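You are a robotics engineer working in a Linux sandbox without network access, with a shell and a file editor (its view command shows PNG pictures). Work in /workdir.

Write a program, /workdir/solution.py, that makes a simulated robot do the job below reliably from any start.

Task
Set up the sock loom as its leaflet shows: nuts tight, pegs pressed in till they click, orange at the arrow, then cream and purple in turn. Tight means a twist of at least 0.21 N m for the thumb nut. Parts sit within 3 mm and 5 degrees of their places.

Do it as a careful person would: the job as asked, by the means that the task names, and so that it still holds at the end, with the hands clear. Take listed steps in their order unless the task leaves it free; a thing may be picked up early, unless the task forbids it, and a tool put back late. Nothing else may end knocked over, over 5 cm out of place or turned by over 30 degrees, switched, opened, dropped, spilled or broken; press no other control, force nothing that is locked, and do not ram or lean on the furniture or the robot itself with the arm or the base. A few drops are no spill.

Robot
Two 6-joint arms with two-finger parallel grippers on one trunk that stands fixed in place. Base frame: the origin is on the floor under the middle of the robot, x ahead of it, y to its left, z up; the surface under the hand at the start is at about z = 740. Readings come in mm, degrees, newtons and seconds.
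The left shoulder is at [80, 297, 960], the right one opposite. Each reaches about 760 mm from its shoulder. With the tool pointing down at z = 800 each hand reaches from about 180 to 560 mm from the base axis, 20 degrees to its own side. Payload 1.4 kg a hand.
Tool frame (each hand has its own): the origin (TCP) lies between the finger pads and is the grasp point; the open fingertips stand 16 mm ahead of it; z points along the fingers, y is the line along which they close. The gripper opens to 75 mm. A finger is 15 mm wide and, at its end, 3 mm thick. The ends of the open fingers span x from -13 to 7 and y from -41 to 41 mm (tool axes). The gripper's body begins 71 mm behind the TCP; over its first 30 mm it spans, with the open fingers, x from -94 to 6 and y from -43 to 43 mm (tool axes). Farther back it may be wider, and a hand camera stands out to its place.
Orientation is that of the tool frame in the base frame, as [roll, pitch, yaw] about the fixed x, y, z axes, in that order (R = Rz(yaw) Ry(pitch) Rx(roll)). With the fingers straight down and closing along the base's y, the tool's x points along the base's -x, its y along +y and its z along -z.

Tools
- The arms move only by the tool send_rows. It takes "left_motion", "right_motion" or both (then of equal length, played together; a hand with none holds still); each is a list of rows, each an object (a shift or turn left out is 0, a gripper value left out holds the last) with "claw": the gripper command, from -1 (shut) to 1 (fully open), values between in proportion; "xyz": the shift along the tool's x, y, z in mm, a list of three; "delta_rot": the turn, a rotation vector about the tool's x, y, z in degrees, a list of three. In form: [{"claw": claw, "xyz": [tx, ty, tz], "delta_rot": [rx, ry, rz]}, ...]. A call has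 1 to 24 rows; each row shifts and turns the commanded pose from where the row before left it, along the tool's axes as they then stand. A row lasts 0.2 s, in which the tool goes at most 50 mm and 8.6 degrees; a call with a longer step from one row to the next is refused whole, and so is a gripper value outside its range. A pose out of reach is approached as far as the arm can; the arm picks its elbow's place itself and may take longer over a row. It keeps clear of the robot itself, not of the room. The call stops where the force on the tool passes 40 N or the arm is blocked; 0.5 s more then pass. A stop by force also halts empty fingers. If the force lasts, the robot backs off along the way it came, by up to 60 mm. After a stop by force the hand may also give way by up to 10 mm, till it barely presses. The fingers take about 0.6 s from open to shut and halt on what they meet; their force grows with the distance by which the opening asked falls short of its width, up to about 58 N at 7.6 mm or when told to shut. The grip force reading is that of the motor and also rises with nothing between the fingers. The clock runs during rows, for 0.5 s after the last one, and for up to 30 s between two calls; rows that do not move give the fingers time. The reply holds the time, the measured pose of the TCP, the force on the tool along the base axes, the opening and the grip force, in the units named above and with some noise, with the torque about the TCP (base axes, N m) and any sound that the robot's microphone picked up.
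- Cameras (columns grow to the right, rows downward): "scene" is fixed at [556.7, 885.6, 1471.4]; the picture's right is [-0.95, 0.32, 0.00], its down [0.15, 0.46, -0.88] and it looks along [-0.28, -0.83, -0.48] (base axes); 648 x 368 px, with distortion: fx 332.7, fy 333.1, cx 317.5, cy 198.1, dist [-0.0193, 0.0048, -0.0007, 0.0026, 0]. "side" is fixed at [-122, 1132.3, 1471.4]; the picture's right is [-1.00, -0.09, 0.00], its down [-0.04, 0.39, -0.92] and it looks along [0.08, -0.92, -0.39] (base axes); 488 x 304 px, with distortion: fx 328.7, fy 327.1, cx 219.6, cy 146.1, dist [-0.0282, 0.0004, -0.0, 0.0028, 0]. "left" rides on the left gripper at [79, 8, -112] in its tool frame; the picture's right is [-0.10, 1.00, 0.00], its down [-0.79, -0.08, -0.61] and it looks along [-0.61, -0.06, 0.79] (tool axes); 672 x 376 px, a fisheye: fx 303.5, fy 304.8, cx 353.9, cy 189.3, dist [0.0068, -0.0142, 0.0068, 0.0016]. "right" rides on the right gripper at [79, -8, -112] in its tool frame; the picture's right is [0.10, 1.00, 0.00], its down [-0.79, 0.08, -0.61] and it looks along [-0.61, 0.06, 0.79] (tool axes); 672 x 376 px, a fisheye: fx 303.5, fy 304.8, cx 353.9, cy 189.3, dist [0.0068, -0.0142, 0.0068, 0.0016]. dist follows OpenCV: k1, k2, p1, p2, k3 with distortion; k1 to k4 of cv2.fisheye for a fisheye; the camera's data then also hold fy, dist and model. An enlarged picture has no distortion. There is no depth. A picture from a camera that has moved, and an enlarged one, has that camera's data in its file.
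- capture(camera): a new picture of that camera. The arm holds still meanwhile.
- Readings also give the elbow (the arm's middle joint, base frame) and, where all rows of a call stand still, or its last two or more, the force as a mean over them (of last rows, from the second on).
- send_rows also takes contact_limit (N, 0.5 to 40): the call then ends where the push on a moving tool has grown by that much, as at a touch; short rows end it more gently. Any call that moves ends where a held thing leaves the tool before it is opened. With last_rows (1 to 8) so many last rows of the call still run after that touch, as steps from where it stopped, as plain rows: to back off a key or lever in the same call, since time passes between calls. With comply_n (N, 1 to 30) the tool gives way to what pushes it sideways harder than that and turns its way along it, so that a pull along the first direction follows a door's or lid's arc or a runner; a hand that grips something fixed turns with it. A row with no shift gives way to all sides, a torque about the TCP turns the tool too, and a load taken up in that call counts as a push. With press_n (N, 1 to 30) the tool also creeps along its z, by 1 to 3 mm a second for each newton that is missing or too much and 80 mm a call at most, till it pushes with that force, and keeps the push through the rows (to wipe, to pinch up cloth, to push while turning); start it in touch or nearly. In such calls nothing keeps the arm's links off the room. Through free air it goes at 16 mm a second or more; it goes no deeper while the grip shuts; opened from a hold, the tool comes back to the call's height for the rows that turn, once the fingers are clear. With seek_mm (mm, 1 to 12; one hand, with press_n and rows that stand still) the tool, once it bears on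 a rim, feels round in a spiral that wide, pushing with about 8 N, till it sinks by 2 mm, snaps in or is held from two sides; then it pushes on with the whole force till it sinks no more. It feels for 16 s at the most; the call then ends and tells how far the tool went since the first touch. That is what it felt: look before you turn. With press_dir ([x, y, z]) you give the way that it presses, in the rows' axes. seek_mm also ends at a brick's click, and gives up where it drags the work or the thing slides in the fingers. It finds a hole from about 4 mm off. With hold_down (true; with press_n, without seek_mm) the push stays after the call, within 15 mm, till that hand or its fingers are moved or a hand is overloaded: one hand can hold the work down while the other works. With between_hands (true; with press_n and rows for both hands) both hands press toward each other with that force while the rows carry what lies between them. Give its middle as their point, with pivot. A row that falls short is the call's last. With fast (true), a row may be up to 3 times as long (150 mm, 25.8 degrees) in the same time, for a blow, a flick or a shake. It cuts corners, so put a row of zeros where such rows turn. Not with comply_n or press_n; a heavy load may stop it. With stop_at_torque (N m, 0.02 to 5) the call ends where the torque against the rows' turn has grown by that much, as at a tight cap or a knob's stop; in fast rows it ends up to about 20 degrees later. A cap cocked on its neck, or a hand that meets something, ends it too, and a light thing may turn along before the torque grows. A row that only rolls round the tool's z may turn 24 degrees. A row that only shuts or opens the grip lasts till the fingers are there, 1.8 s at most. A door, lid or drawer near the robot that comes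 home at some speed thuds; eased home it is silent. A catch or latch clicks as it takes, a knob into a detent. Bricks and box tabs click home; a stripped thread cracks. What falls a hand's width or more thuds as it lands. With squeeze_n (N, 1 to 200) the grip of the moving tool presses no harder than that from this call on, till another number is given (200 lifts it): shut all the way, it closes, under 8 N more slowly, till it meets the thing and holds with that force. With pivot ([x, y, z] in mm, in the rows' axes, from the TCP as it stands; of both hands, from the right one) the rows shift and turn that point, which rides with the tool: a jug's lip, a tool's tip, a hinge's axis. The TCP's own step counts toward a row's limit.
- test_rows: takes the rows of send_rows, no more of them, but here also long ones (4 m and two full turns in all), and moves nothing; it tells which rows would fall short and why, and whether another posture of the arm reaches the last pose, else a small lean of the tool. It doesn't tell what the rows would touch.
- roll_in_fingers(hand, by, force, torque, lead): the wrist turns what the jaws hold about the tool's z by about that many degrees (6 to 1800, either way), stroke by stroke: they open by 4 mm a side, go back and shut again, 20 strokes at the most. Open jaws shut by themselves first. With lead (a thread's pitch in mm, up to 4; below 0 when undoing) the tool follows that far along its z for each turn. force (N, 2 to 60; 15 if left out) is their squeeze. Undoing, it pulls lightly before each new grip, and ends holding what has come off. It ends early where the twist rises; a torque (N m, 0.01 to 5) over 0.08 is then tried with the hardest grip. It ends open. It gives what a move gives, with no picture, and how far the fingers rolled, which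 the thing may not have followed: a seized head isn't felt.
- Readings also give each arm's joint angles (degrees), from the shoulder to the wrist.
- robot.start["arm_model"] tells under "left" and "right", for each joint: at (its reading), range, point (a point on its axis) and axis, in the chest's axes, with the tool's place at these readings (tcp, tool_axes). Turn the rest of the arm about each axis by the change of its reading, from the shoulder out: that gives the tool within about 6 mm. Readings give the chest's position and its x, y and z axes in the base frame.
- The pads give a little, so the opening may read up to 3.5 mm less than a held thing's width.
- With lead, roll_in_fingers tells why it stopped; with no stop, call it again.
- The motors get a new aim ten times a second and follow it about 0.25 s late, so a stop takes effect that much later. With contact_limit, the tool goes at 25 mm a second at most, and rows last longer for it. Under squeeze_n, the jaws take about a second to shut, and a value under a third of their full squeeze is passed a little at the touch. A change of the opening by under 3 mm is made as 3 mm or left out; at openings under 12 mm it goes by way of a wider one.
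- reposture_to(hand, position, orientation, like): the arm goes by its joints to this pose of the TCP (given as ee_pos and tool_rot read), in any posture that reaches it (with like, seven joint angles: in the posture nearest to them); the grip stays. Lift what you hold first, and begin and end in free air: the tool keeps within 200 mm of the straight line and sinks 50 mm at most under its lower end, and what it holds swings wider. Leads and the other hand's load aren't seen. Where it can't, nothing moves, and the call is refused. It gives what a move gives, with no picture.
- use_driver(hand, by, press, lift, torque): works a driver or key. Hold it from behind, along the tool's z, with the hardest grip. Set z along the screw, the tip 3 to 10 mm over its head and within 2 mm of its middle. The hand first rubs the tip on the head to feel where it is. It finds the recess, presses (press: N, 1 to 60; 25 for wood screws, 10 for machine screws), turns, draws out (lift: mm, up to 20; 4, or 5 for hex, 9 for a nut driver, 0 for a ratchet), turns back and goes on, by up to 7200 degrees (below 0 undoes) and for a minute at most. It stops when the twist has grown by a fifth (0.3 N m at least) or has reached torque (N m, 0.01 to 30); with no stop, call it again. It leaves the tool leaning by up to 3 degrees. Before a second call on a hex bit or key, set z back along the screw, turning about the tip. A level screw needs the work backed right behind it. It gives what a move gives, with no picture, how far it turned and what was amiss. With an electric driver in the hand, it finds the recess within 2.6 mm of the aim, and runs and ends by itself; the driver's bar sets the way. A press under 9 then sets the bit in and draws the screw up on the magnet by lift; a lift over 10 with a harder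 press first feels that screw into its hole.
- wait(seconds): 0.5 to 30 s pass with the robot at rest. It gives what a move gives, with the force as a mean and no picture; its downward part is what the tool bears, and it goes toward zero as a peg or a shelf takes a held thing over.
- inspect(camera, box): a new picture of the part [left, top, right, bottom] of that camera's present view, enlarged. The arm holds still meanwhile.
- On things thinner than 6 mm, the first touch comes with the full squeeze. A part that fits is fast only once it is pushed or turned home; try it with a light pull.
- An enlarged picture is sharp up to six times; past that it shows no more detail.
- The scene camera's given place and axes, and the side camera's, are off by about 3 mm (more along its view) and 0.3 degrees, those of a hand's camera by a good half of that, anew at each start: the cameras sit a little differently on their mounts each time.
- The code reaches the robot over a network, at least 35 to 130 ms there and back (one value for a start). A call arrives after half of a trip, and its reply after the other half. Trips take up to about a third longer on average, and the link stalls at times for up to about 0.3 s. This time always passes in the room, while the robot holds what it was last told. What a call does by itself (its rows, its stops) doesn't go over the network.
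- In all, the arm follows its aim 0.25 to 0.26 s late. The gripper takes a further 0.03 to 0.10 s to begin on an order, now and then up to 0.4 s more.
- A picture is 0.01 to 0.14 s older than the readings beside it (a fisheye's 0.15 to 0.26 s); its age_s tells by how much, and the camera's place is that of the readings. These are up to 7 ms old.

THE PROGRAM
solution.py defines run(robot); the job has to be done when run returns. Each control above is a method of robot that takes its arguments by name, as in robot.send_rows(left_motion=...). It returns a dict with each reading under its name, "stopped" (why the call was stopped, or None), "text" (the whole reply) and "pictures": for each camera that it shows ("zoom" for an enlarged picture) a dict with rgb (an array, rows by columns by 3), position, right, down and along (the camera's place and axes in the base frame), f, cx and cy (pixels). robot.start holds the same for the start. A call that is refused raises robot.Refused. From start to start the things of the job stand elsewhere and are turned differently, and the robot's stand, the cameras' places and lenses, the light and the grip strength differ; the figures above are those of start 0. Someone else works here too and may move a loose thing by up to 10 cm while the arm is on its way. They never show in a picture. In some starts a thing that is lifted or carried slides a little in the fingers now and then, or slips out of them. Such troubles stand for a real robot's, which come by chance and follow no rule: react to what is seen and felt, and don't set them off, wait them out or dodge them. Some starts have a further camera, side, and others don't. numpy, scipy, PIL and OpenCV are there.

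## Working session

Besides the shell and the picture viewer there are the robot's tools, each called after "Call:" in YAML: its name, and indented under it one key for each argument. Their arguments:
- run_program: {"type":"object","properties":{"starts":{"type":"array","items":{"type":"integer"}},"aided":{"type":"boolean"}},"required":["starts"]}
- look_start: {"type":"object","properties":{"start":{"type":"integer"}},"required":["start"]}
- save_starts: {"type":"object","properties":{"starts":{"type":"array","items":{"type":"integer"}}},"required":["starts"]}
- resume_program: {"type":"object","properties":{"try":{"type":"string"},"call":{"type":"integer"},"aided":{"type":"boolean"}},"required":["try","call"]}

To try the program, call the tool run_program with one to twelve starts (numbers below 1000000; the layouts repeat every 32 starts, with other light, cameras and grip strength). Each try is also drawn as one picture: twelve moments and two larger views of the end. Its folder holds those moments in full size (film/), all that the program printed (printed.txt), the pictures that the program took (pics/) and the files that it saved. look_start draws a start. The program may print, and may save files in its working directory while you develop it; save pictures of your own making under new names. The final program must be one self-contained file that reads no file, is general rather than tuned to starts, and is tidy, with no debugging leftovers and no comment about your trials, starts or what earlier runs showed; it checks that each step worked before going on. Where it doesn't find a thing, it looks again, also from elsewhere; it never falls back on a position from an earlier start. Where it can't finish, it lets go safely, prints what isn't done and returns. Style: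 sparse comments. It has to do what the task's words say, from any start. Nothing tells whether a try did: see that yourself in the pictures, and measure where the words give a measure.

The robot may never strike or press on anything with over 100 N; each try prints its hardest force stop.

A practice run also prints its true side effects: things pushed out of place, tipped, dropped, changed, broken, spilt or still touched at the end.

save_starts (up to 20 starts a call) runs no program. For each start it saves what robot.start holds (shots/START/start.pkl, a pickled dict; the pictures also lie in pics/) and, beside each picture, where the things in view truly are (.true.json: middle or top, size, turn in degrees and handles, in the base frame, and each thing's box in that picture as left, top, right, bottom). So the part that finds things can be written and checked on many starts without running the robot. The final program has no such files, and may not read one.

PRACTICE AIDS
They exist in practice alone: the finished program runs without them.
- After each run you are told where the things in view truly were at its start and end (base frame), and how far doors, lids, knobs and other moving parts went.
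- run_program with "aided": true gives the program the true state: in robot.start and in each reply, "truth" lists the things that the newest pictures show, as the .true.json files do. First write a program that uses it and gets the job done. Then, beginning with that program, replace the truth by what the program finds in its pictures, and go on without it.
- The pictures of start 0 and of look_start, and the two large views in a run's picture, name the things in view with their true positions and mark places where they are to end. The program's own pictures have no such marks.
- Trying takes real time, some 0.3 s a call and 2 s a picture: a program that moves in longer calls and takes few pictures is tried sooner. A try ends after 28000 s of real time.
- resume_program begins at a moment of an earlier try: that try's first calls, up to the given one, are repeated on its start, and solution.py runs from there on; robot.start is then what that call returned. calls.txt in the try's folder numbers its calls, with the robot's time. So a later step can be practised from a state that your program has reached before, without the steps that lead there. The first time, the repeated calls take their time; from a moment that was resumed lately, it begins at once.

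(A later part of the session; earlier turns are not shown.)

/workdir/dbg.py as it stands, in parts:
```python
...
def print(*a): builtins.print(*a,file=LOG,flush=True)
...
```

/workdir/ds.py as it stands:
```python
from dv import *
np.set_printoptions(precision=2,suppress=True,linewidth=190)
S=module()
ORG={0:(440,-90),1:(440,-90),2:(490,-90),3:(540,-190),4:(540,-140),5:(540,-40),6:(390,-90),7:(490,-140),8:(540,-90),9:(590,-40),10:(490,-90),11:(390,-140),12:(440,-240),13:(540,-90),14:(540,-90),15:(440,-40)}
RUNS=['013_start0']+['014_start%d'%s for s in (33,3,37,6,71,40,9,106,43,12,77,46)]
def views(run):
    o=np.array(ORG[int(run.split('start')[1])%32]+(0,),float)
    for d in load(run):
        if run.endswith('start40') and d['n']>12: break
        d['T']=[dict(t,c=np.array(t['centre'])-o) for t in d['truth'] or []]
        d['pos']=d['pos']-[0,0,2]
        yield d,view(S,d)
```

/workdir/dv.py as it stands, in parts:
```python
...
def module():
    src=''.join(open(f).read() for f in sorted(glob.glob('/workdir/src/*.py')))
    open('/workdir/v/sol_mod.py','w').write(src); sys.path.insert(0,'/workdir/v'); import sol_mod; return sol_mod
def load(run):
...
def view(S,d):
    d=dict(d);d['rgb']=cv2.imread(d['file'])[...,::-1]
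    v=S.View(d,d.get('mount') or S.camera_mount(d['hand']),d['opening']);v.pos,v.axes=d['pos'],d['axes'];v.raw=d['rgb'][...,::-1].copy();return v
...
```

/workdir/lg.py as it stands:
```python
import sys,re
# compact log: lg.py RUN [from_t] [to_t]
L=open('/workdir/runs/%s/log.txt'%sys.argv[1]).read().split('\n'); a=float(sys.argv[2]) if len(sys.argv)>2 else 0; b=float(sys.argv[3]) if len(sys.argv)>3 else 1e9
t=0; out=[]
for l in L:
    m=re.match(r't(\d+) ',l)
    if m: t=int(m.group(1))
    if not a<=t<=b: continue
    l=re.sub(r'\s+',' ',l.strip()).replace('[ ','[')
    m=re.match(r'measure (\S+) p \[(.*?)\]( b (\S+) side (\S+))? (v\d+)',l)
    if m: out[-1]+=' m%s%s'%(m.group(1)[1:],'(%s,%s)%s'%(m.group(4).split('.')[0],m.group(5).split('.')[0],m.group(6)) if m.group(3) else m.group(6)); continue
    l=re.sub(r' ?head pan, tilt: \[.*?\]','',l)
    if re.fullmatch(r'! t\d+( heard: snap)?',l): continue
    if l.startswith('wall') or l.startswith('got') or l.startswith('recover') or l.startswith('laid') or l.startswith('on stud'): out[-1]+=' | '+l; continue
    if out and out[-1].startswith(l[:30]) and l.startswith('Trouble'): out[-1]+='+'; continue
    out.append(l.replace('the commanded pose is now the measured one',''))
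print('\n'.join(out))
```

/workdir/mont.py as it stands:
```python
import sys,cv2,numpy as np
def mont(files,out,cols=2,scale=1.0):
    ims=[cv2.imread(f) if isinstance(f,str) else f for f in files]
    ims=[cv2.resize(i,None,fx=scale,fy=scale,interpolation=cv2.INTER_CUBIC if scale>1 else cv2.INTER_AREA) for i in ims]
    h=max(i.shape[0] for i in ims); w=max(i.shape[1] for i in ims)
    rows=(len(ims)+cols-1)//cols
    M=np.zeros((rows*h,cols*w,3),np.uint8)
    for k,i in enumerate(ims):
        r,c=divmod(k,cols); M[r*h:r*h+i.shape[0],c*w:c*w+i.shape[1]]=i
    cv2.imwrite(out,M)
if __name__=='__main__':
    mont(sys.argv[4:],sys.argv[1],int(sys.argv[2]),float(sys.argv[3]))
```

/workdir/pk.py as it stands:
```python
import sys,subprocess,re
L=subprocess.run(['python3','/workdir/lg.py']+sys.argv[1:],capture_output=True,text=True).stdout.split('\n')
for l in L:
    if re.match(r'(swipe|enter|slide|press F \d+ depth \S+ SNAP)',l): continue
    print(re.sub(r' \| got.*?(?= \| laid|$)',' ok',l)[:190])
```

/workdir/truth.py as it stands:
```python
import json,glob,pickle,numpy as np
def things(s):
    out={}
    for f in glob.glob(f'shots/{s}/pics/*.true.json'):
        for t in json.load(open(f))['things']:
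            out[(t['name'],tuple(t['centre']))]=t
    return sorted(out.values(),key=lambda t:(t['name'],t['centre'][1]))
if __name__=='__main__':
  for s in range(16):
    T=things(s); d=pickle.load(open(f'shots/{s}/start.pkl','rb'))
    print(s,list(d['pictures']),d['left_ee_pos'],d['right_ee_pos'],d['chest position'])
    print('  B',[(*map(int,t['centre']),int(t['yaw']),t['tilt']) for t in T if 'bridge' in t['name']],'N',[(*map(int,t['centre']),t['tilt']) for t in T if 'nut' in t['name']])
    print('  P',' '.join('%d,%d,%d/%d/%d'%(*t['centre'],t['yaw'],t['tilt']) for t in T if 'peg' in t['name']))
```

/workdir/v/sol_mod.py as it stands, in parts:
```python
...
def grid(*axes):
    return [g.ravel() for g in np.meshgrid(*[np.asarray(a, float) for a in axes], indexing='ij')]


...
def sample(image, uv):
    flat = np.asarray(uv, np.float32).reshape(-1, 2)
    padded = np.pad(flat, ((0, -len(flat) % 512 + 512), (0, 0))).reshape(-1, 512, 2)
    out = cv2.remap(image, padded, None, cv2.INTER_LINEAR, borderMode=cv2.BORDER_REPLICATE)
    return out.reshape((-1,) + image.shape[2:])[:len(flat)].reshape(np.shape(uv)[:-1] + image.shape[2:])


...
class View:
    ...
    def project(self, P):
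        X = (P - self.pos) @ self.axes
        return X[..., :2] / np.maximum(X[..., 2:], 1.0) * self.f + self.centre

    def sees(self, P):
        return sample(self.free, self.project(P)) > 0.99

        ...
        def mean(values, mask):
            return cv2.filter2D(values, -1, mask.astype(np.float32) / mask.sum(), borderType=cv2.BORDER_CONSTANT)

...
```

View /workdir/v/a.png

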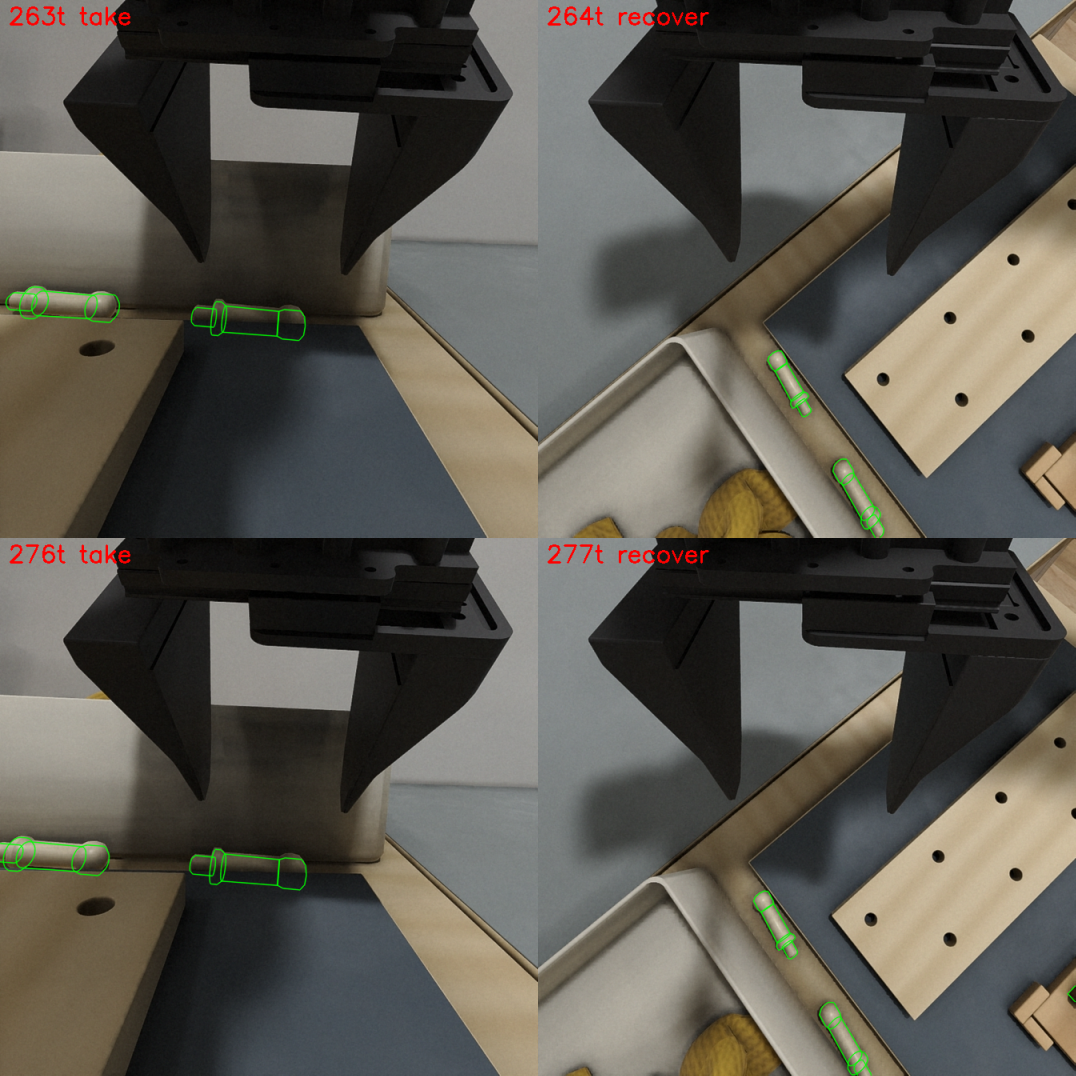

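```bash
cd /workdir && python3 pk.py 032_start41 0 900 | head -40; python3 dv.py 032_start41 3 0.65 32t 33t 37t 38t 42t 43t
```

```text
t58 survey {'brown': 1, 'brass': 1, 'orange': 0, 'purple': 0, 'cream': 8, None: 8} v16
t93 survey {'brown': 2, 'brass': 2, 'orange': 1, 'purple': 7, 'cream': 8, None: 0} v24
t93 PICK left brown [-203.1 160.5 756.1] h78 e3 s0.71 yaw -103 lean -23 side 12 open 60 w 43 cost 8.4 d0.0 v24
Trouble: the bridge is not where it was | recover t103 [-212.2 134.5 798.4] w 60.0 v25
t117 PICK left brown [-203.9 159.9 755.2] h77 e5 s0.79 yaw -105 lean -42 side 21 open 51 w 43 cost 10.9 d0.0 v28 ok
rails [(761.1, 762.0)] | on stud yaw 91 lean -30 side -5 t185
t185 CARRY right brown [94.5 -55.4 756.8] h87 e0 s0.92 yaw 52 lean 49 side -7 open 51 w 43 cost 28.8 d0.0 v32
Trouble: the fingers did not shut on the bridge | recover t216 [85.5 -81.8 775.5] w 0.0 v33
t235 CARRY right brown [123.4 -55.8 755.9] h72 e-1 s0.86 yaw 37 lean 48 side -7 open 72 w 43 cost 24.0 d0.0 v37
Trouble: the fingers did not shut on the bridge | recover t265 [102.3 -91.1 772.5] w 0.4 v38
Trouble: no bridge can be taken | recover t286 [-35.8 -22. 899.2] w 22.4 v42+ | recover t315 [-102.3 -9.8 903.8] w 29.4 v47
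t376 survey {'brown': 0, 'brass': 2, 'orange': 1, 'purple': 7, 'cream': 8, None: 0} v60
t416 survey {'brown': 0, 'brass': 2, 'orange': 1, 'purple': 7, 'cream': 8, None: 0} v69
t460 survey {'brown': 1, 'brass': 2, 'orange': 1, 'purple': 7, 'cream': 8, None: 0} v79
Trouble: no bridge can be taken | recover t460 [12.9 79.7 881.8] w 60.2 v79+ | recover t481 [27.9 163.5 898.1] w 67.3 v83
t540 survey {'brown': 1, 'brass': 2, 'orange': 1, 'purple': 7, 'cream': 8, None: 0} v96
Trouble: no bridge can be taken | recover t540 [27.3 -105.7 878. ] w 36.5 v96+ | recover t570 [-100.2 6.7 906. ] w 43.3 v101+ | recover t600 [-159.7 44.3 909.8] w 50.4 v106
t658 survey {'brown': 0, 'brass': 2, 'orange': 1, 'purple': 7, 'cream': 8, None: 0} v119
t701 survey {'brown': 1, 'brass': 2, 'orange': 1, 'purple': 7, 'cream': 8, None: 0} v129
Trouble: no bridge can be taken | recover t701 [18.5 -91.3 881.8] w 57.4 v129+ | recover t721 [-108.9 -25.2 903.5] w 64.4 v133
Not done: 1 x bridge not fitted; 2 x thumb nut not fitted; 1 x orange peg not fitted; 7 x purple peg not fitted; 8 x cream peg not fitted; a thumb nut not tight; a thumb nut not tight
END t748 open {'brown': 1, 'brass': 2, 'orange': 1, 'purple': 7, 'cream': 8} tight 0 fails 3 cpu 194 MB 377
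```

View /workdir/v/a.png

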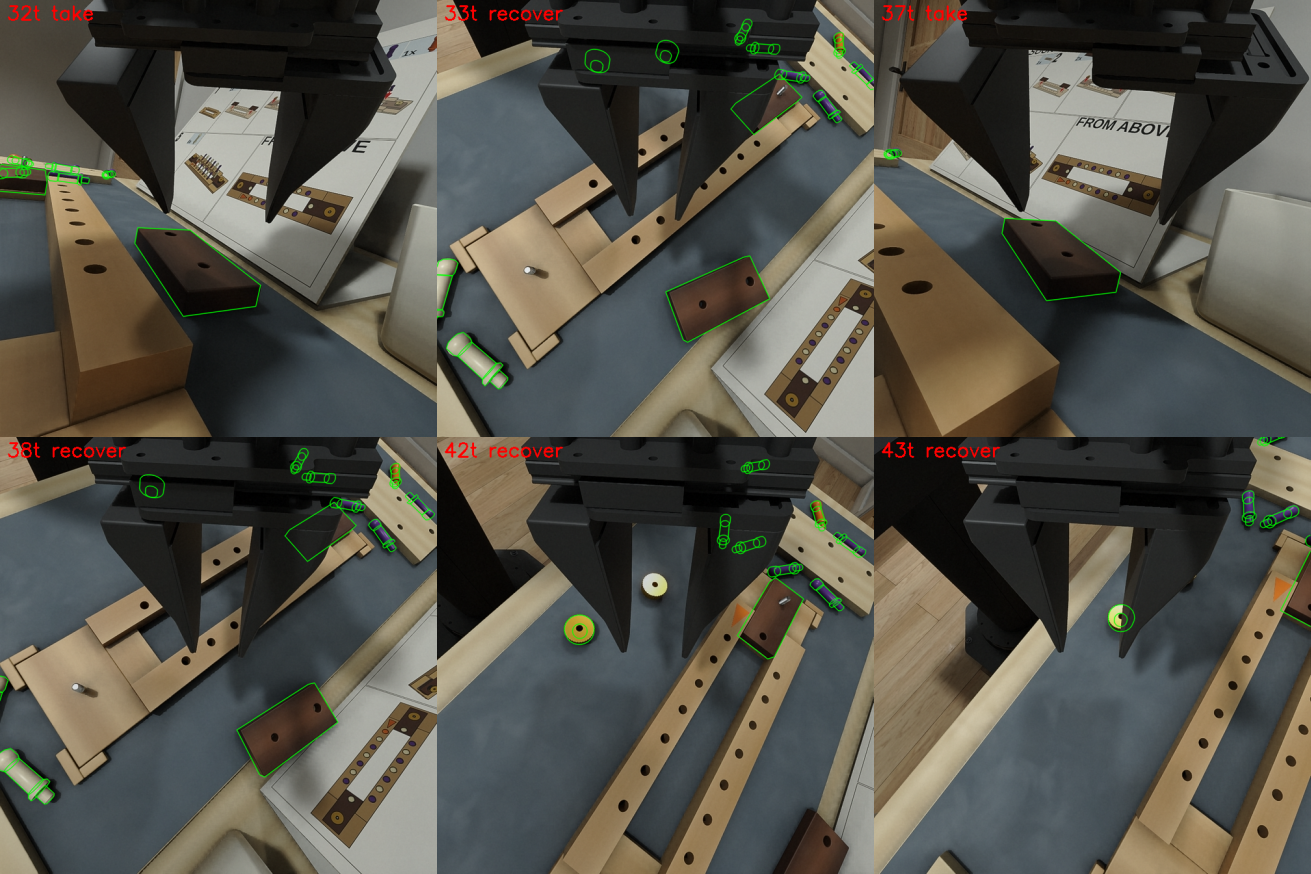

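```bash
cd /workdir && grep -h -A1 "CARRY.*brown" runs/03[12]_*/log.txt | grep -v "^--" | cut -c1-150 | paste - - | cut -c1-220; cat t6.py t8.py
```

```text
t170 CARRY left brown [-206.9  153.7  754.1] h-91 e-2 s0.86 yaw 69 lean -12 side -7 open 60 w 43 cost 6.5 d0.0  v26	      ! t182 left hand out of reach, approached as far as the arm can: row 1 (row 1: the arm would meet 
t194 CARRY left brown [-208.1  153.4  752.9] h-91 e-1 s0.88 yaw 69 lean -32 side -14 open 60 w 43 cost 9.7 d0.0  v29	Trouble: the fingers did not shut on the bridge
t227 CARRY left brown [-210.6   27.   746. ] h94 e-1 s0.72 yaw -86 lean 11 side 9 open 72 w 43 cost 3.1 d0.0  v32	   got w 43.4 p [-22.6  -0.1  10.8] 
t143 CARRY right brown [ 94.5 -54.9 756.5] h87 e-0 s0.84 yaw 52 lean 49 side -8 open 51 w 43 cost 28.3 d0.0  v33	   got w 42.7 p [-9.6 -4.  18.9] replanned yaw 49 lean 47 side -1
t299 CARRY right brown [-203.6  160.6  747.3] h77 e2 s0.71 yaw 76 lean 23 side -11 open 72 w 43 cost 2.4 d0.0  v44	Trouble: the bridge is not where it was
t145 CARRY left brown [-207.3  154.1  753.5] h-90 e2 s0.95 yaw 70 lean -25 side -10 open 60 w 43 cost 7.6 d0.0  v27	   got w 42.5 p [ 6.6  0.9 14.8] 
t162 CARRY left brown [-211.9  309.3  746.4] h-87 e-1 s0.75 yaw -87 lean 9 side 9 open 72 w 43 cost 2.4 d0.0  v28	Trouble: the bridge is not where it was
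t182 CARRY left brown [ -93.4 -111.8  755.3] h96 e-3 s0.70 yaw -84 lean 53 side 7 open 60 w 43 cost 5.6 d0.0  v34	   got w 42.7 p [0.6 0.2 5. ] replanned yaw -84 lean 50 side 0
t185 CARRY right brown [ 94.5 -55.4 756.8] h87 e0 s0.92 yaw 52 lean 49 side -7 open 51 w 43 cost 28.8 d0.0  v32	Trouble: the fingers did not shut on the bridge
t235 CARRY right brown [123.4 -55.8 755.9] h72 e-1 s0.86 yaw 37 lean 48 side -7 open 72 w 43 cost 24.0 d0.0  v37	Trouble: the fingers did not shut on the bridge
t163 CARRY right brown [ 113.7 -160.1  756.4] h-67 e1 s0.93 yaw -67 lean 41 side 9 open 51 w 43 cost 6.7 d0.0  v28	   got w 43.0 p [ 37.1   0.3 -18.7] 
# planner coverage on layouts like the seen ones (true places, random headings, settled on the ground)
from t1 import *
import truth,sys
def job(o):
    j=S.Job.__new__(S.Job);j.things=[];j.arms=[A(h,j.things,o) for h in S.SIDE];j.arm=j.arms[0];j.rng=np.random.default_rng(0);j.failed=[];j.relays=0;j.fitters={};j.bold=0;return j
def drop(t,tilts):
    best=None
    for R in tilts:
        u=t.moved(t.p,R); u.p=u.p+t.middle()-u.middle()
        P=np.vstack([S.place(u.p,u.R,s) for s in S.SHAPES[t.kind]]+([S.place(u.p,u.R,np.stack(S.grid(np.linspace(-26,66,12),np.linspace(-21.5,21.5,12),[-12]),-1))] if t.kind=='bridge' else [S.place(u.p,u.R,S.lathe(*[(z,5.6) for z in range(-30,-5,3)]))] if t.kind=='peg' else []))
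        u.p=u.p+(S.floor_at(P)-P[:,2]).max()*S.UP
        if best is None or u.middle()[2]<best.middle()[2]-1e-6: best=u
    return best
def peg(xy,h,c='purple'):
    t=S.Thing('peg',c,[0,0,0],np.eye(3)); t.p=np.r_[xy,760]-t.middle()
    return drop(t,[S.peg_frame(S.rot('z',h)@S.rot('y',e)@[1,0,0]) for e in sorted(range(-40,41,1),key=abs)])
def scene(s,rng):
    o=np.array(ORG[s]); out=[]
    for t in truth.things(s):
        xy=np.array(t['centre'][:2])-o
        if 'peg' in t['name']:
            if t['tilt']==0: out.append(S.peg_in(np.r_[xy,S.RACK_Z],'purple')); continue
            for k in range(40):
                u=peg(xy,rng.uniform(0,360))
                if abs(u.middle()[2]-t['centre'][2])<1.6+k/8 and all(S.overlap(u,v)<0 for v in out): break
            out.append(u)
        elif 'nut' in t['name']: out.append(S.Thing('nut','brass',np.r_[xy,S.MAT_Z+15],np.eye(3)))
        else:
            u=S.Thing('bridge','brown',[0,0,0],S.rot('z',t['yaw'])); u.p=np.r_[xy,760]-u.middle()
            out.append(drop(u,[S.rot('z',t['yaw'])@S.rot('x',a) for a in ((t['tilt'],-t['tilt']))]))
    return out
if __name__=='__main__':
    rng=np.random.default_rng(int(sys.argv[1]))
    for s in range(16):
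        j=job(ORG[s]); j.things[:]=scene(s,rng); t0=time.time(); bad=[]
        for t in j.things:
            if t.standing(): continue
            c=min(j.choose(a,t,False).cost for a in j.arms)
            if c>15: bad.append('%s %s h%.0f e%.0f c%.0f'%(t.kind,t.middle().round(),S.heading(-t.R[:,2] if t.kind=='peg' else t.R[:,0]),np.degrees(np.arcsin(t.R[2,2])),c))
        print(s,ORG[s],'%.0fs'%(time.time()-t0),*bad,sep=' | ',flush=True)
# offline smoke test of planning paths
from t6 import *
rng=np.random.default_rng(1)
for s in (1,2,3,4,6,9,11,12):
    j=job(ORG[s]); j.things[:]=scene(s,rng); t0=time.time()
    for t in j.things: t.trust=3
    out=[]
    for t in j.loose('brown'):
        for d in (0,1.5,3):
            for a in j.arms: a.daring=d
            w=j.plan([t],True)
            if w: break
        out.append('%s d%.1f %s'%(t.middle().round(),d,w and '%s direct=%s c%.1f'%(w[0].hand,w[3],w[2].cost)))
    print(s,'%.0fs'%(time.time()-t0),out,'blockers',[t.middle().round() for t in j.beside([S.seated('brown',x) for x in S.STUDS],2)],flush=True)
```

```bash
cd /workdir && python3 truth.py | grep -v "^[0-9]" | grep "B " | cut -c1-170; grep ORG ds.py | head -3
```

```text
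  B [(305, -237, 757, -90, 0), (257, 87, 757, 77, 0)] N [(299, -102, 758, 0), (315, -50, 758, 0)]
  B [(336, -280, 757, 70, 0), (232, 64, 754, 89, 23)] N [(333, -142, 758, 0), (290, -65, 758, 0)]
  B [(355, -238, 757, -90, 0), (281, -63, 754, -85, 20)] N [(387, -132, 758, 0), (381, -36, 758, 0)]
  B [(411, -373, 757, 25, 0), (328, 120, 753, 93, 19)] N [(446, -234, 758, 0), (448, -139, 758, 0)]
  B [(405, -288, 757, -90, 0), (333, -232, 755, -76, 17)] N [(438, -176, 758, 0), (412, -70, 758, 0)]
  B [(405, -188, 757, -90, 0), (380, 75, 757, -168, 0)] N [(415, -80, 758, 0), (415, 0, 758, 0)]
  B [(501, -222, 757, -108, 0), (255, 62, 757, -90, 0)] N [(252, -146, 758, 0), (265, -50, 758, 0)]
  B [(340, -340, 757, -160, 0), (320, 28, 757, 102, 0)] N [(346, -164, 758, 0), (346, -101, 758, 0)]
  B [(382, -234, 757, 37, 0), (367, 70, 757, 166, 0)] N [(406, -109, 758, 0), (398, -24, 758, 0)]
  B [(684, -95, 757, -93, 0), (386, 120, 756, -104, 19)] N [(432, -39, 758, 0), (460, 50, 758, 0)]
  B [(603, -248, 757, 113, 0), (327, 61, 757, -1, 0)] N [(341, -116, 758, 0), (365, -50, 758, 0)]
  B [(494, -269, 757, -84, 0), (247, 46, 757, 39, 0)] N [(292, -153, 758, 0), (265, -100, 758, 0)]
  B [(541, -261, 757, 95, 0), (277, -54, 757, 39, 0)] N [(301, -234, 758, 0), (347, -214, 758, 0)]
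  B [(398, -262, 757, 10, 0), (353, 16, 757, -19, 0)] N [(382, -117, 758, 0), (415, -50, 758, 0)]
  B [(405, -238, 757, -90, 0), (416, 101, 757, 52, 0)] N [(403, -153, 758, 0), (433, -24, 758, 0)]
  B [(536, -138, 757, 75, 0), (247, -107, 757, 179, 0)] N [(341, -70, 758, 0), (289, 36, 758, 0)]
ORG={0:(440,-90),1:(440,-90),2:(490,-90),3:(540,-190),4:(540,-140),5:(540,-40),6:(390,-90),7:(490,-140),8:(540,-90),9:(590,-40),10:(490,-90),11:(390,-140),12:(440,-240),13:(540,-90),14:(540,-90),15:(440,-40)}
    o=np.array(ORG[int(run.split('start')[1])%32]+(0,),float)
```

```bash
cd /workdir && cat > t14.py <<'E'
# draw the backdrop model into views that see it well
import dv,numpy as np,cv2,sys
from mont import mont
S=dv.module()
from sol_mod import *
def lines(v,im,segs,col):
    for a,b in segs:
        P=np.linspace(a,b,30); X=(P-v.pos)@v.axes; P=P[X[:,2]>20]
        if len(P)>1: cv2.polylines(im,[(v.project(P)*8).clip(-1e5,1e5).astype(np.int32)],False,col,1,cv2.LINE_AA,3)
ims=[]
for a in sys.argv[3:]:
    run,i=a.split(':'); V=dv.load(run); d=V[int(i)]; v=dv.view(S,d); im=v.raw
    lines(v,im,[((172,-445,z),(172,-130,z)) for z in (740,815)]+[((172,y,740),(172,y,815)) for y in (-445,-130)]+[((172,y,815),(400,y,815)) for y in (-445,-130)],(0,0,255))
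    lines(v,im,[((x,-100,740),(x,400,740)) for x in (160,180,200)],(0,255,0))
    im=im[::-1,::-1].copy(); cv2.putText(im,'%s h%d'%(a,d['holes']),(10,30),0,1,(0,0,255),2); ims.append(im)
mont(ims,'v/a.png',int(sys.argv[1]),float(sys.argv[2]))
E
python3 t14.py 3 0.75 032_start37:263 032_start37:264 032_start41:32 032_start41:37 032_start38:20 032_start41:38
```

```text
(no output)
```

View /workdir/v/a.png

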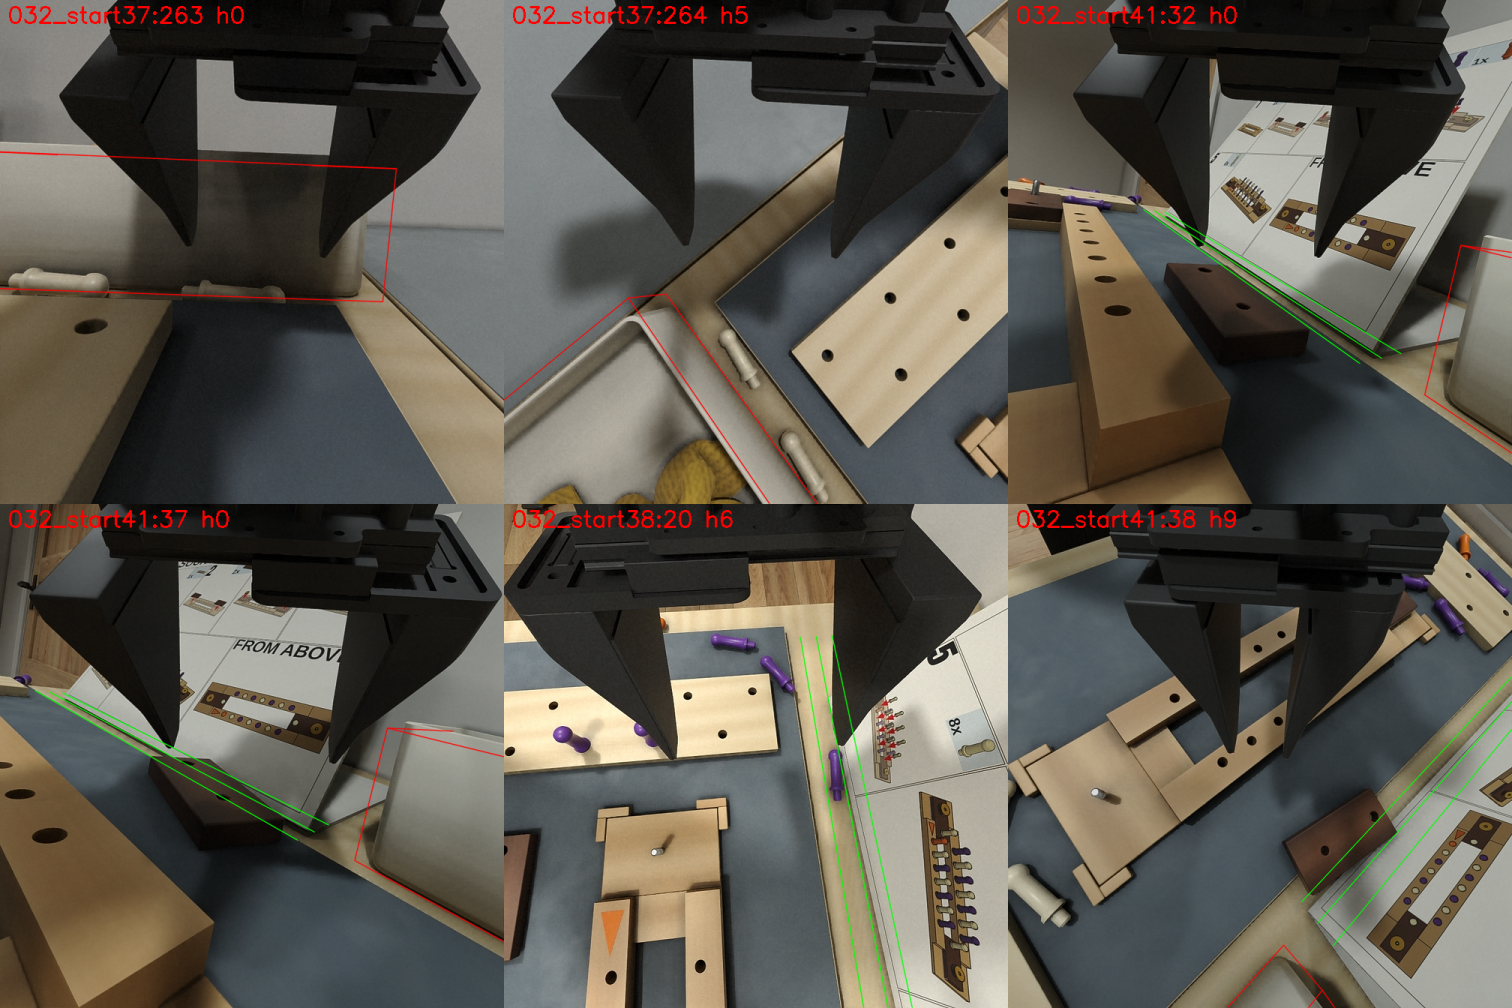

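```bash
cd /workdir && cat > t15.py <<'E'
# leaflet plane by photo-consistency
import dv,numpy as np,cv2,glob,sys
from scipy.optimize import minimize
S=dv.module()
from sol_mod import *
for run in sorted(glob.glob('runs/032_*'))[:12]:
    V=dv.load(run[5:]); vs=[]
    C=np.stack(grid([230],range(20,320,20),[800]),-1)
    for d in V[:120]:
        if d.get('holes',-1)<5: continue
        v=dv.view(S,d); n=v.sees(C).sum()
        if n>=4 and all(norm(v.pos-u.pos)>30 for u in vs):
            g=np.log(v.rgb.mean(2)+10); v.g=cv2.GaussianBlur(g,(0,0),3)-cv2.GaussianBlur(g,(0,0),14); vs.append(v)
        if len(vs)>=6: break
    y,h=grid(range(20,320,3),range(15,130,3))
    def score(x):
        f,turn,tilt=x
        P=np.c_[f+(y-150)*np.tan(np.radians(turn))+h*np.tan(np.radians(tilt)),y,740+h]
        A=np.array([sample(v.g,v.project(P)) for v in vs]); M=np.array([v.sees(P) for v in vs])
        A=A*M; num=(A.sum(0)**2-(A*A).sum(0)).sum(); den=((A*A).sum(0)*(M.sum(0)-1)).sum()
        return -num/(den+1e-9)
    if len(vs)<2: print(run,'few'); continue
    G=np.stack(grid(range(155,215,6),(-4,0,4),(10,18,26,34,42,50)),-1)
    x=G[np.argmin([score(g) for g in G])]
    r=minimize(score,x,method='Nelder-Mead',options=dict(initial_simplex=x+np.vstack([np.zeros(3),np.diag([4,2,4])]),xatol=.2,fatol=1e-3))
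    print(run,len(vs),r.x.round(1),round(-r.fun,2),flush=True)
E
python3 t15.py
```

```text
runs/032_start33 6 [196.8  -1.1  27.1] 0.78
runs/032_start34 6 [172.8   2.4  26. ] 0.76
runs/032_start35 6 [170.9   2.2  27.4] 0.73
runs/032_start36 6 [183.2   4.8  26.6] 0.74
runs/032_start37 6 [174.9   3.9  28.9] 0.71
runs/032_start38 6 [ 1.874e+02 -1.000e-01  2.430e+01] 0.71
runs/032_start39 6 [167.4  -0.2  33.9] 0.72
runs/032_start40 6 [167.9  -1.   25.4] 0.67
runs/032_start41 6 [161.5   1.1  32.6] 0.63
runs/032_start42 6 [186.1   2.9  25.3] 0.71
runs/032_start45 6 [186.1   4.3  25.1] 0.62
runs/032_start47 6 [183.5  -3.9  25.1] 0.72
```

```bash
cd /workdir && python3 lg.py 032_start40 1000 4000 | tail -32 | cut -c1-230; for s in 33 34 35 36 37 38 39 40 41 42 45 47; do echo -n "s$s: "; grep -h "^Trouble" runs/032_start$s/log.txt | sed 's/Trouble: //; s/\(cream\|purple\|orange\) //' | cut -c1-32 | sort | uniq -c | tr -s ' ' | tr '\n' ';'; echo; done
```

```text
File "solution.py", line 1903, in work
if all(self.complete(colour) for colour in PLACES):
~~~^^^^^^^^^^^^^^^^^^^^^^^^^^^^^^^^^^^^^^^^^^^^
File "solution.py", line 1903, in <genexpr>
if all(self.complete(colour) for colour in PLACES):
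~~~~~~~~~~~~~^^^^^^^^
File "solution.py", line 1881, in complete
if self.arm.clock > TIME_LIMIT or not self.attempt(*step):
~~~~~~~~~~~~^^^^^^^
File "solution.py", line 1850, in attempt
step()
~~~~^^
File "solution.py", line 1848, in <lambda>
for step in [lambda: action(*arguments)] + [self.recover] * 4:
~~~~~~^^^^^^^^^^^^
File "solution.py", line 1541, in advance
self.fit_peg()
~~~~~~~~~~~~^^
File "solution.py", line 1971, in g
try: r=f(self,*a,**k)
~^^^^^^^^^^^^^
File "solution.py", line 1664, in fit_peg
elif self.seat(spot):
~~~~~~~~~^^^^^^
File "solution.py", line 1722, in seat
self.unclicked += [peg] * hopeless
~~~~~~^~~~~~~~~~
TypeError: can't multiply sequence by non-int of type 'numpy.bool'

Not done: 4 x purple peg not fitted; 8 x cream peg not fitted
END t1646 open {'brown': 0, 'brass': 0, 'orange': 0, 'purple': 4, 'cream': 8} tight 2 fails 4 cpu 110 MB 288

s33:  1 the fingers did not shut on the ; 2 the peg cannot be taken as plann;
s34: 
s35:  1 the bridge is not where it was; 1 the fingers do not get down; 1 the peg is not where it was;
s36:  1 stopped in row 10 (left hand): t; 1 the bridge is not where it was; 2 the fingers do not get down; 1 the fingers missed the nut; 1 the nut cannot be brought to a s; 1 the pose is out of reach;
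s37:  9 no peg can be taken; 1 stopped in row 1 (left hand): th; 1 stopped in row 2 (left hand): th; 1 stopped in row 5 (left hand): th; 1 the bridge is not where it was; 2 the fingers did not shut on the ; 21 the fingers do not get down; 1 the peg cannot be taken as plann; 7 the peg is not where it was;
s38:  1 the peg is not where it was;
s39:  1 stopped in row 10 (right hand): ; 5 the fingers do not get down; 2 the peg is not where it was; 1 the pose is out of reach;
s40:  1 the fingers do not get down; 3 the peg is not where it was;
s41:  9 no bridge can be taken; 1 the bridge is not where it was; 2 the fingers did not shut on the ;
s42:  3 stopped in row 2 (left hand): th; 1 the fingers did not shut on the ; 1 the peg is not where it was; 1 the pose is out of reach; 1 the thumb nut is not where it wa;
s45:  1 stopped in row 4 (right hand): t; 1 the fingers did not shut on the ; 1 the fingers do not get down;
s47:  3 no peg can be taken; 1 stopped in row 6 (right hand): t; 1 the fingers did not shut on the ; 2 the fingers do not get down; 1 the peg is not to be made out in; 1 the pose is out of reach;
```

```bash
cd /workdir && grep -v "^ *!" runs/032_start40/log.txt | grep -B22 CRASH | cut -c1-170; for s in 33 35 36 39 40 42 45 47; do echo "== $s"; python3 pk.py 032_start$s | grep -B1 "^Trouble" | grep -v "^--" | cut -c1-175; done | head -90
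```

```text
      measure 0.97 p [-2.1 -0.1 10. ] b 36.0 side 5.7 v109
      measure 0.94 p [-2.  -0.1 10.1] b 35.4 side 5.6 v111
      measure 0.83 p [-1.8  0.  10.2] b 33.6 side 5.5 v112
   enter [32.9 90.1] yaw -31 q2 70 [0. 0.] seen [ 2.8 -0.4 -2.9] IN
   press F 16 depth 9.7 SNAP ()
t1514 PICK left purple [  6.9 377.5 758.3] h-102 e-2 s0.73 yaw 78 lean -7 side -10 open 27 w 13 cost 15.8 d0.0 head v113
   got w 13.4 p [-0.7 -0.3 13.2] b 85.0 side -0.0 
   swipe to 40.0 from 85
      wall [-37.7 268.2 808.1] yaw -90 lean 50 side 0 gain -45 n 11
      measure 0.98 p [ 1.   0.1 12.9] b 35.5 side -5.5 v115
      measure 0.90 p [ 2.1 -0.2 13.5] b 32.5 side -5.4 v117
      measure 0.87 p [ 0.9 -0.2 12.8] b 38.5 side -5.2 v118
   enter [-33.2 -29.8] yaw -44 q2 48 [0. 0.] seen [-1.4 -1.9 -1.3] miss
      measure 0.96 p [ 0.7  0.1 12.7] b 38.6 side -5.5 v120
      measure 0.85 p [ 0.8 -0.  12.8] b 40.7 side -5.7 v121
   enter [-33. -30.] yaw -44 q2 65 [0.4 0.9] seen [ 0.1  0.5 -1.4] miss
      measure 0.95 p [ 0.6  0.1 12.6] b 41.3 side -5.6 v123
      measure 0.89 p [ 0.7 -0.1 12.7] b 39.1 side -5.5 v124
   enter [-32.9 -30.1] yaw -44 q2 71 [0.2 0.3] seen [ 2.9 -0.  -2.8] IN
   press F 20 depth 6.4 none ()
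   rock F 20 depth 6.9 none ()
   draws_out False  w 12.6 t1637 v127
CRASH Traceback (most recent call last):
== 33
t1255 PICK left purple [15.2 237.3 766.2] h-128 e8 s0.49 yaw 52 lean -2 side 0 open 27 w 13 cost 11.6 d0.0 head v82
Trouble: the purple peg cannot be taken as planned | recover t1264 [23.7 248.2 815.2] w 47.9 v83
t2114 PICK right cream [-209.9 -385.6 747.2] h-50 e-2 s0.50 yaw -50 lean -8 side 0 open 20 w 13 cost 21.7 d0.0 head v175
Trouble: the cream peg cannot be taken as planned | recover t2122 [-223.5 -371. 790.2] w 47.9 v176
t2246 CARRY right cream [-209.9 -380.2 753.1] h-42 e-19 s0.71 yaw -42 lean -11 side 0 open 19 w 10 cost 5.8 d0.0 v188
Trouble: the fingers did not shut on the cream peg | recover t2267 [-214.2 -376.1 762.9] w 13.6 v189
== 35
t162 CARRY left brown [-211.9 309.3 746.4] h-87 e-1 s0.75 yaw -87 lean 9 side 9 open 72 w 43 cost 2.4 d0.0 v28
Trouble: the bridge is not where it was | recover t176 [-220.2 341.4 791.9] w 75.0 v29
t1024 PICK right orange [-151.1 191.7 757.7] h120 e-1 s0.77 yaw -60 lean -11 side -0 open 27 w 13 cost 7.1 d0.0 head v51
Trouble: the fingers do not get down | recover t1050 [-138.5 171.7 768.6] w 27.3 v52
t2572 PICK right cream [-144.1 -187.5 779. ] h120 e0 s0.79 yaw -60 lean -10 side 0 open 27 w 13 cost 8.8 d0.0 head v183
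Trouble: the cream peg is not where it was | recover t2578 [-136. -207.5 825.6] w 48.1 v184
== 36
t96 PICK right brown [-130.7 -149.1 761.1] h92 e-3 s0.88 yaw 92 lean 7 side 7 open 60 w 43 cost 0.2 d0.0 v25
Trouble: the bridge is not where it was | recover t108 [-135.7 -164.1 803.3] w 60.0 v26
t125 PICK right brown [-209.2 -92.5 755. ] h104 e-4 s0.65 yaw 106 lean 12 side -25 open 51 w 43 cost 2.4 d0.0 v30
Trouble: the fingers do not get down | recover t145 [-215.7 -103.6 764.8] w 60.0 v31
t327 tighten [0. -173. 785.]
Trouble: the fingers missed the nut | recover t339 [0. -173.3 795. ] w 5.0 v52
t354 PICK right brass [-54.7 -168.1 767.8] h-1 e-0 s0.68 yaw -91 lean 33 side -0 open 45 w 27 cost 0.2 d0.0 v55
Trouble: the fingers do not get down | recover t378 [-57.1 -162.3 776.6] w 45.2 v56
! t687 right hand out of reach, approached as far as the arm can: row 1 (row 1: the arm can't take that pose from this posture; short by 0.0 mm and 3.0 degrees)
Trouble: the pose is out of reach | recover t688 [-1.3 -173.3 789.1] w 44.2 v65
t755 PICK right brass [-60.2 -166.8 764.7] h1 e-5 s0.78 yaw 33 lean 30 side -9 open 45 w 27 cost 1.6 d0.0 v70 ok
Trouble: the nut cannot be brought to a stud | recover t778 [-70.2 -167.5 806.1] w 26.4 v73 | laid yaw 70 lean 15 side -0 [-149.3 137.5 810.5]
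! t1115 stopped in row 10 (left hand): the force on the tool passed its limit at 42 N (the readings are from after the stop); 
Trouble: stopped in row 10 (left hand): the force on the tool passed its limit at 42 N (the readings are from after the stop);  | recover t1116 [-2.9 172.7 798.7] w 44.0 v82
== 39
t927 PICK right purple [-186.1 250.8 757.5] h59 e-0 s0.85 yaw 59 lean 30 side 0 open 27 w 13 cost 6.9 d0.0 head v54
Trouble: the purple peg is not where it was | recover t939 [-206.2 231.8 802.1] w 45.4 v55
t1633 PICK right cream STAND [-145. -275. 779.] h-180 e90 s0.65 yaw -120 lean 10 side 0 open 23 w 13 cost 0.0 d0.0 head v113
Trouble: the cream peg is not where it was | recover t1641 [-146. -272.5 843.9] w 47.9 v114
! t1813 stopped in row 10 (right hand): the held thing left the tool; 
Trouble: stopped in row 10 (right hand): the held thing left the tool;  | recover t1814 [-67.5 -249.6 807.9] w 0.0 v129
t2005 PICK right cream [62.5 -230.6 757.8] h37 e-1 s0.73 yaw 37 lean 41 side -10 open 20 w 13 cost 19.0 d0.0 head v153
Trouble: the fingers do not get down | recover t2023 [40.7 -243. 770.7] w 19.7 v154
! t2207 right hand out of reach, approached as far as the arm can: row 1 (row 1: the arm can't take that pose from this posture; short by 0.0 mm and 3.0 degrees)
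Trouble: the pose is out of reach | recover t2208 [-102.3 -166.6 769.8] w 67.2 v174
t2334 CARRY right cream [14.1 -50. 758. ] h87 e-1 s0.63 yaw -3 lean 35 side 1 open 59 w 51 cost 9.4 d0.0 v186
Trouble: the fingers do not get down | recover t2354 [6.9 -49.5 778.6] w 58.6 v187
t2582 CARRY right cream [14.1 -50.7 758.1] h87 e-2 s0.68 yaw -3 lean 35 side 2 open 59 w 51 cost 17.6 d0.0 v210
Trouble: the fingers do not get down | recover t2600 [6.5 -50.3 777.8] w 59.0 v211
t2620 CARRY right cream [14.2 -50.3 758.1] h87 e-2 s0.72 yaw -3 lean 35 side 2 open 59 w 51 cost 24.2 d0.0 v215
Trouble: the fingers do not get down | recover t2644 [6. -48.3 777.2] w 59.0 v216
t2660 CARRY right cream [13.6 -50.4 759.4] h85 e7 s0.75 yaw 67 lean 35 side -20 open 19 w 10 cost 18.5 d1.5 v219
Trouble: the fingers do not get down | recover t2697 [23.5 -64.4 794.4] w 19.9 v221
== 40
t932 PICK left orange [-17.9 427.5 746.4] h169 e-0 s0.38 yaw -11 lean 10 side -0 open 20 w 13 cost 20.1 d0.0 head v45
Trouble: the fingers do not get down | recover t955 [-1.7 426.6 757.9] w 20.3 v46
t1017 PICK left orange [-104.4 110.3 758.2] h30 e0 s0.47 yaw -150 lean -10 side 0 open 27 w 13 cost 8.7 d0.0 head v51
Trouble: the orange peg is not where it was | recover t1024 [-119.4 102.3 804.1] w 48.2 v52
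t1077 PICK left orange [-107.6 116.5 757.8] h30 e-1 s0.79 yaw 30 lean 31 side 0 open 27 w 13 cost 10.1 d0.0 head v63
Trouble: the orange peg is not where it was | recover t1084 [-131.3 104.8 798.6] w 48.2 v64
t1100 PICK left orange [-107.4 115.8 757.8] h30 e-1 s0.47 yaw -150 lean -36 side -0 open 27 w 13 cost 10.8 d0.0 head v67
Trouble: the orange peg is not where it was | recover t1113 [-125.4 106.3 800.9] w 48.2 v68
== 42
! t434 left hand out of reach, approached as far as the arm can: row 1 (row 1: the arm can't take that pose from this posture; short by 0.0 mm and 3.0 degrees)
Trouble: the pose is out of reach | recover t435 [-0.9 172.9 794.4] w 43.9 v40
t613 PICK right brass [-148.4 -26. 759. ] h0 e0 s0.96 yaw -60 lean 10 side 0 open 45 w 27 cost 0.0 d0.0 v44
Trouble: the thumb nut is not where it was | recover t622 [-151.6 -24.3 800.5] w 51.0 v45
! t1389 stopped in row 2 (left hand): the held thing left the tool; 
Trouble: stopped in row 2 (left hand): the held thing left the tool;  | recover t1390 [76.5 238.1 778.2] w 0.0 v87
! t1688 stopped in row 2 (left hand): the held thing left the tool; 
Trouble: stopped in row 2 (left hand): the held thing left the tool;  | recover t1688 [83.2 239.8 779.1] w 0.9 v109
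t1705 CARRY left purple [93.8 247.7 757.9] h0 e-1 s0.82 yaw 1 lean 53 side 18 open 38 w 10 cost 12.5 d0.0 v112
Trouble: the fingers did not shut on the purple peg | recover t1730 [81.5 240.4 777.6] w 0.0 v113
! t1774 stopped in row 2 (left hand): the held thing left the tool; 
Trouble: stopped in row 2 (left hand): the held thing left the tool;  | recover t1775 [85.8 238.6 779.1] w 0.0 v117
t2064 PICK right cream [-177.2 -318.4 763.5] h-136 e18 s0.68 yaw 44 lean 8 side 0 open 27 w 13 cost 7.1 d0.0 head v141
Trouble: the cream peg is not where it was | recover t2070 [-164.9 -307.9 818.4] w 47.7 v142
== 45
! t148 stopped in row 4 (right hand): the held thing left the tool; 
Trouble: stopped in row 4 (right hand): the held thing left the tool;  | recover t149 [-114. 44.3 817.9] w 0.0 v26
t1395 CARRY left purple [121.4 377.4 758.2] h-133 e-2 s0.88 yaw -43 lean 55 side -2 open 67 w 51 cost 3.7 d0.0 v90
Trouble: the fingers did not shut on the purple peg | recover t1422 [115.8 383.3 766.8] w 0.0 v91
t2283 PICK right cream [78.2 -227.8 757.7] h-9 e-0 s0.74 yaw -9 lean 46 side 10 open 27 w 13 cost 19.5 d0.0 head v164
Trouble: the fingers do not get down | recover t2299 [51.7 -225.6 772.1] w 26.8 v165
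== 47
! t817 left hand out of reach, approached as far as the arm can: row 1 (row 1: the arm can't take that pose from this posture; short by 0.0 mm and 3.0 degrees)
Trouble: the pose is out of reach | recover t818 [-1. 173.2 791.4] w 44.2 v43
t858 PICK left orange [-19.5 384.6 757.1] h161 e1 s0.72 yaw -20 lean 16 side -10 open 20 w 13 cost 21.6 d0.0 head v47
Trouble: the fingers do not get down | recover t871 [-2.5 377.7 776.3] w 19.8 v48
t1148 PICK left purple [13.8 240.9 757.4] h3 e0 s0.73 yaw 3 lean 30 side 0 open 20 w 13 cost 12.9 d0.0 head v73
Trouble: the fingers did not shut on the purple peg | recover t1164 [-9.8 239.9 768.9] w 0.0 v74
! t1545 stopped in row 6 (right hand): the held thing left the tool; 
Trouble: stopped in row 6 (right hand): the held thing left the tool;  | recover t1546 [-147.4 29.2 783.1] w 0.0 v105
t2241 PICK right cream [-152. -360.7 758. ] h-14 e-2 s0.90 yaw -14 lean 2 side 0 open 20 w 13 cost 16.4 d0.0 head v177 ok
Trouble: the peg is not to be made out in the fingers | recover t2286 [-133.6 -328.8 831.2] w 12.9 v180 | laid yaw 100 lean 15 side -0 [-146.2 -78.9 803.4]
```

```bash
cd /workdir && python3 dv.py 032_start39 3 0.62 185t 186t 187t 210t 216t 221t && cp v/a.png v/b.png && python3 dv.py 032_start40 3 0.62 50t 51t 62t 63t 66t 67t && python3 -c "
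import cv2,numpy as np
a=cv2.imread('v/b.png');b=cv2.imread('v/a.png');cv2.imwrite('v/a.png',np.vstack([a,b]))"
```

```text
(no output)
```

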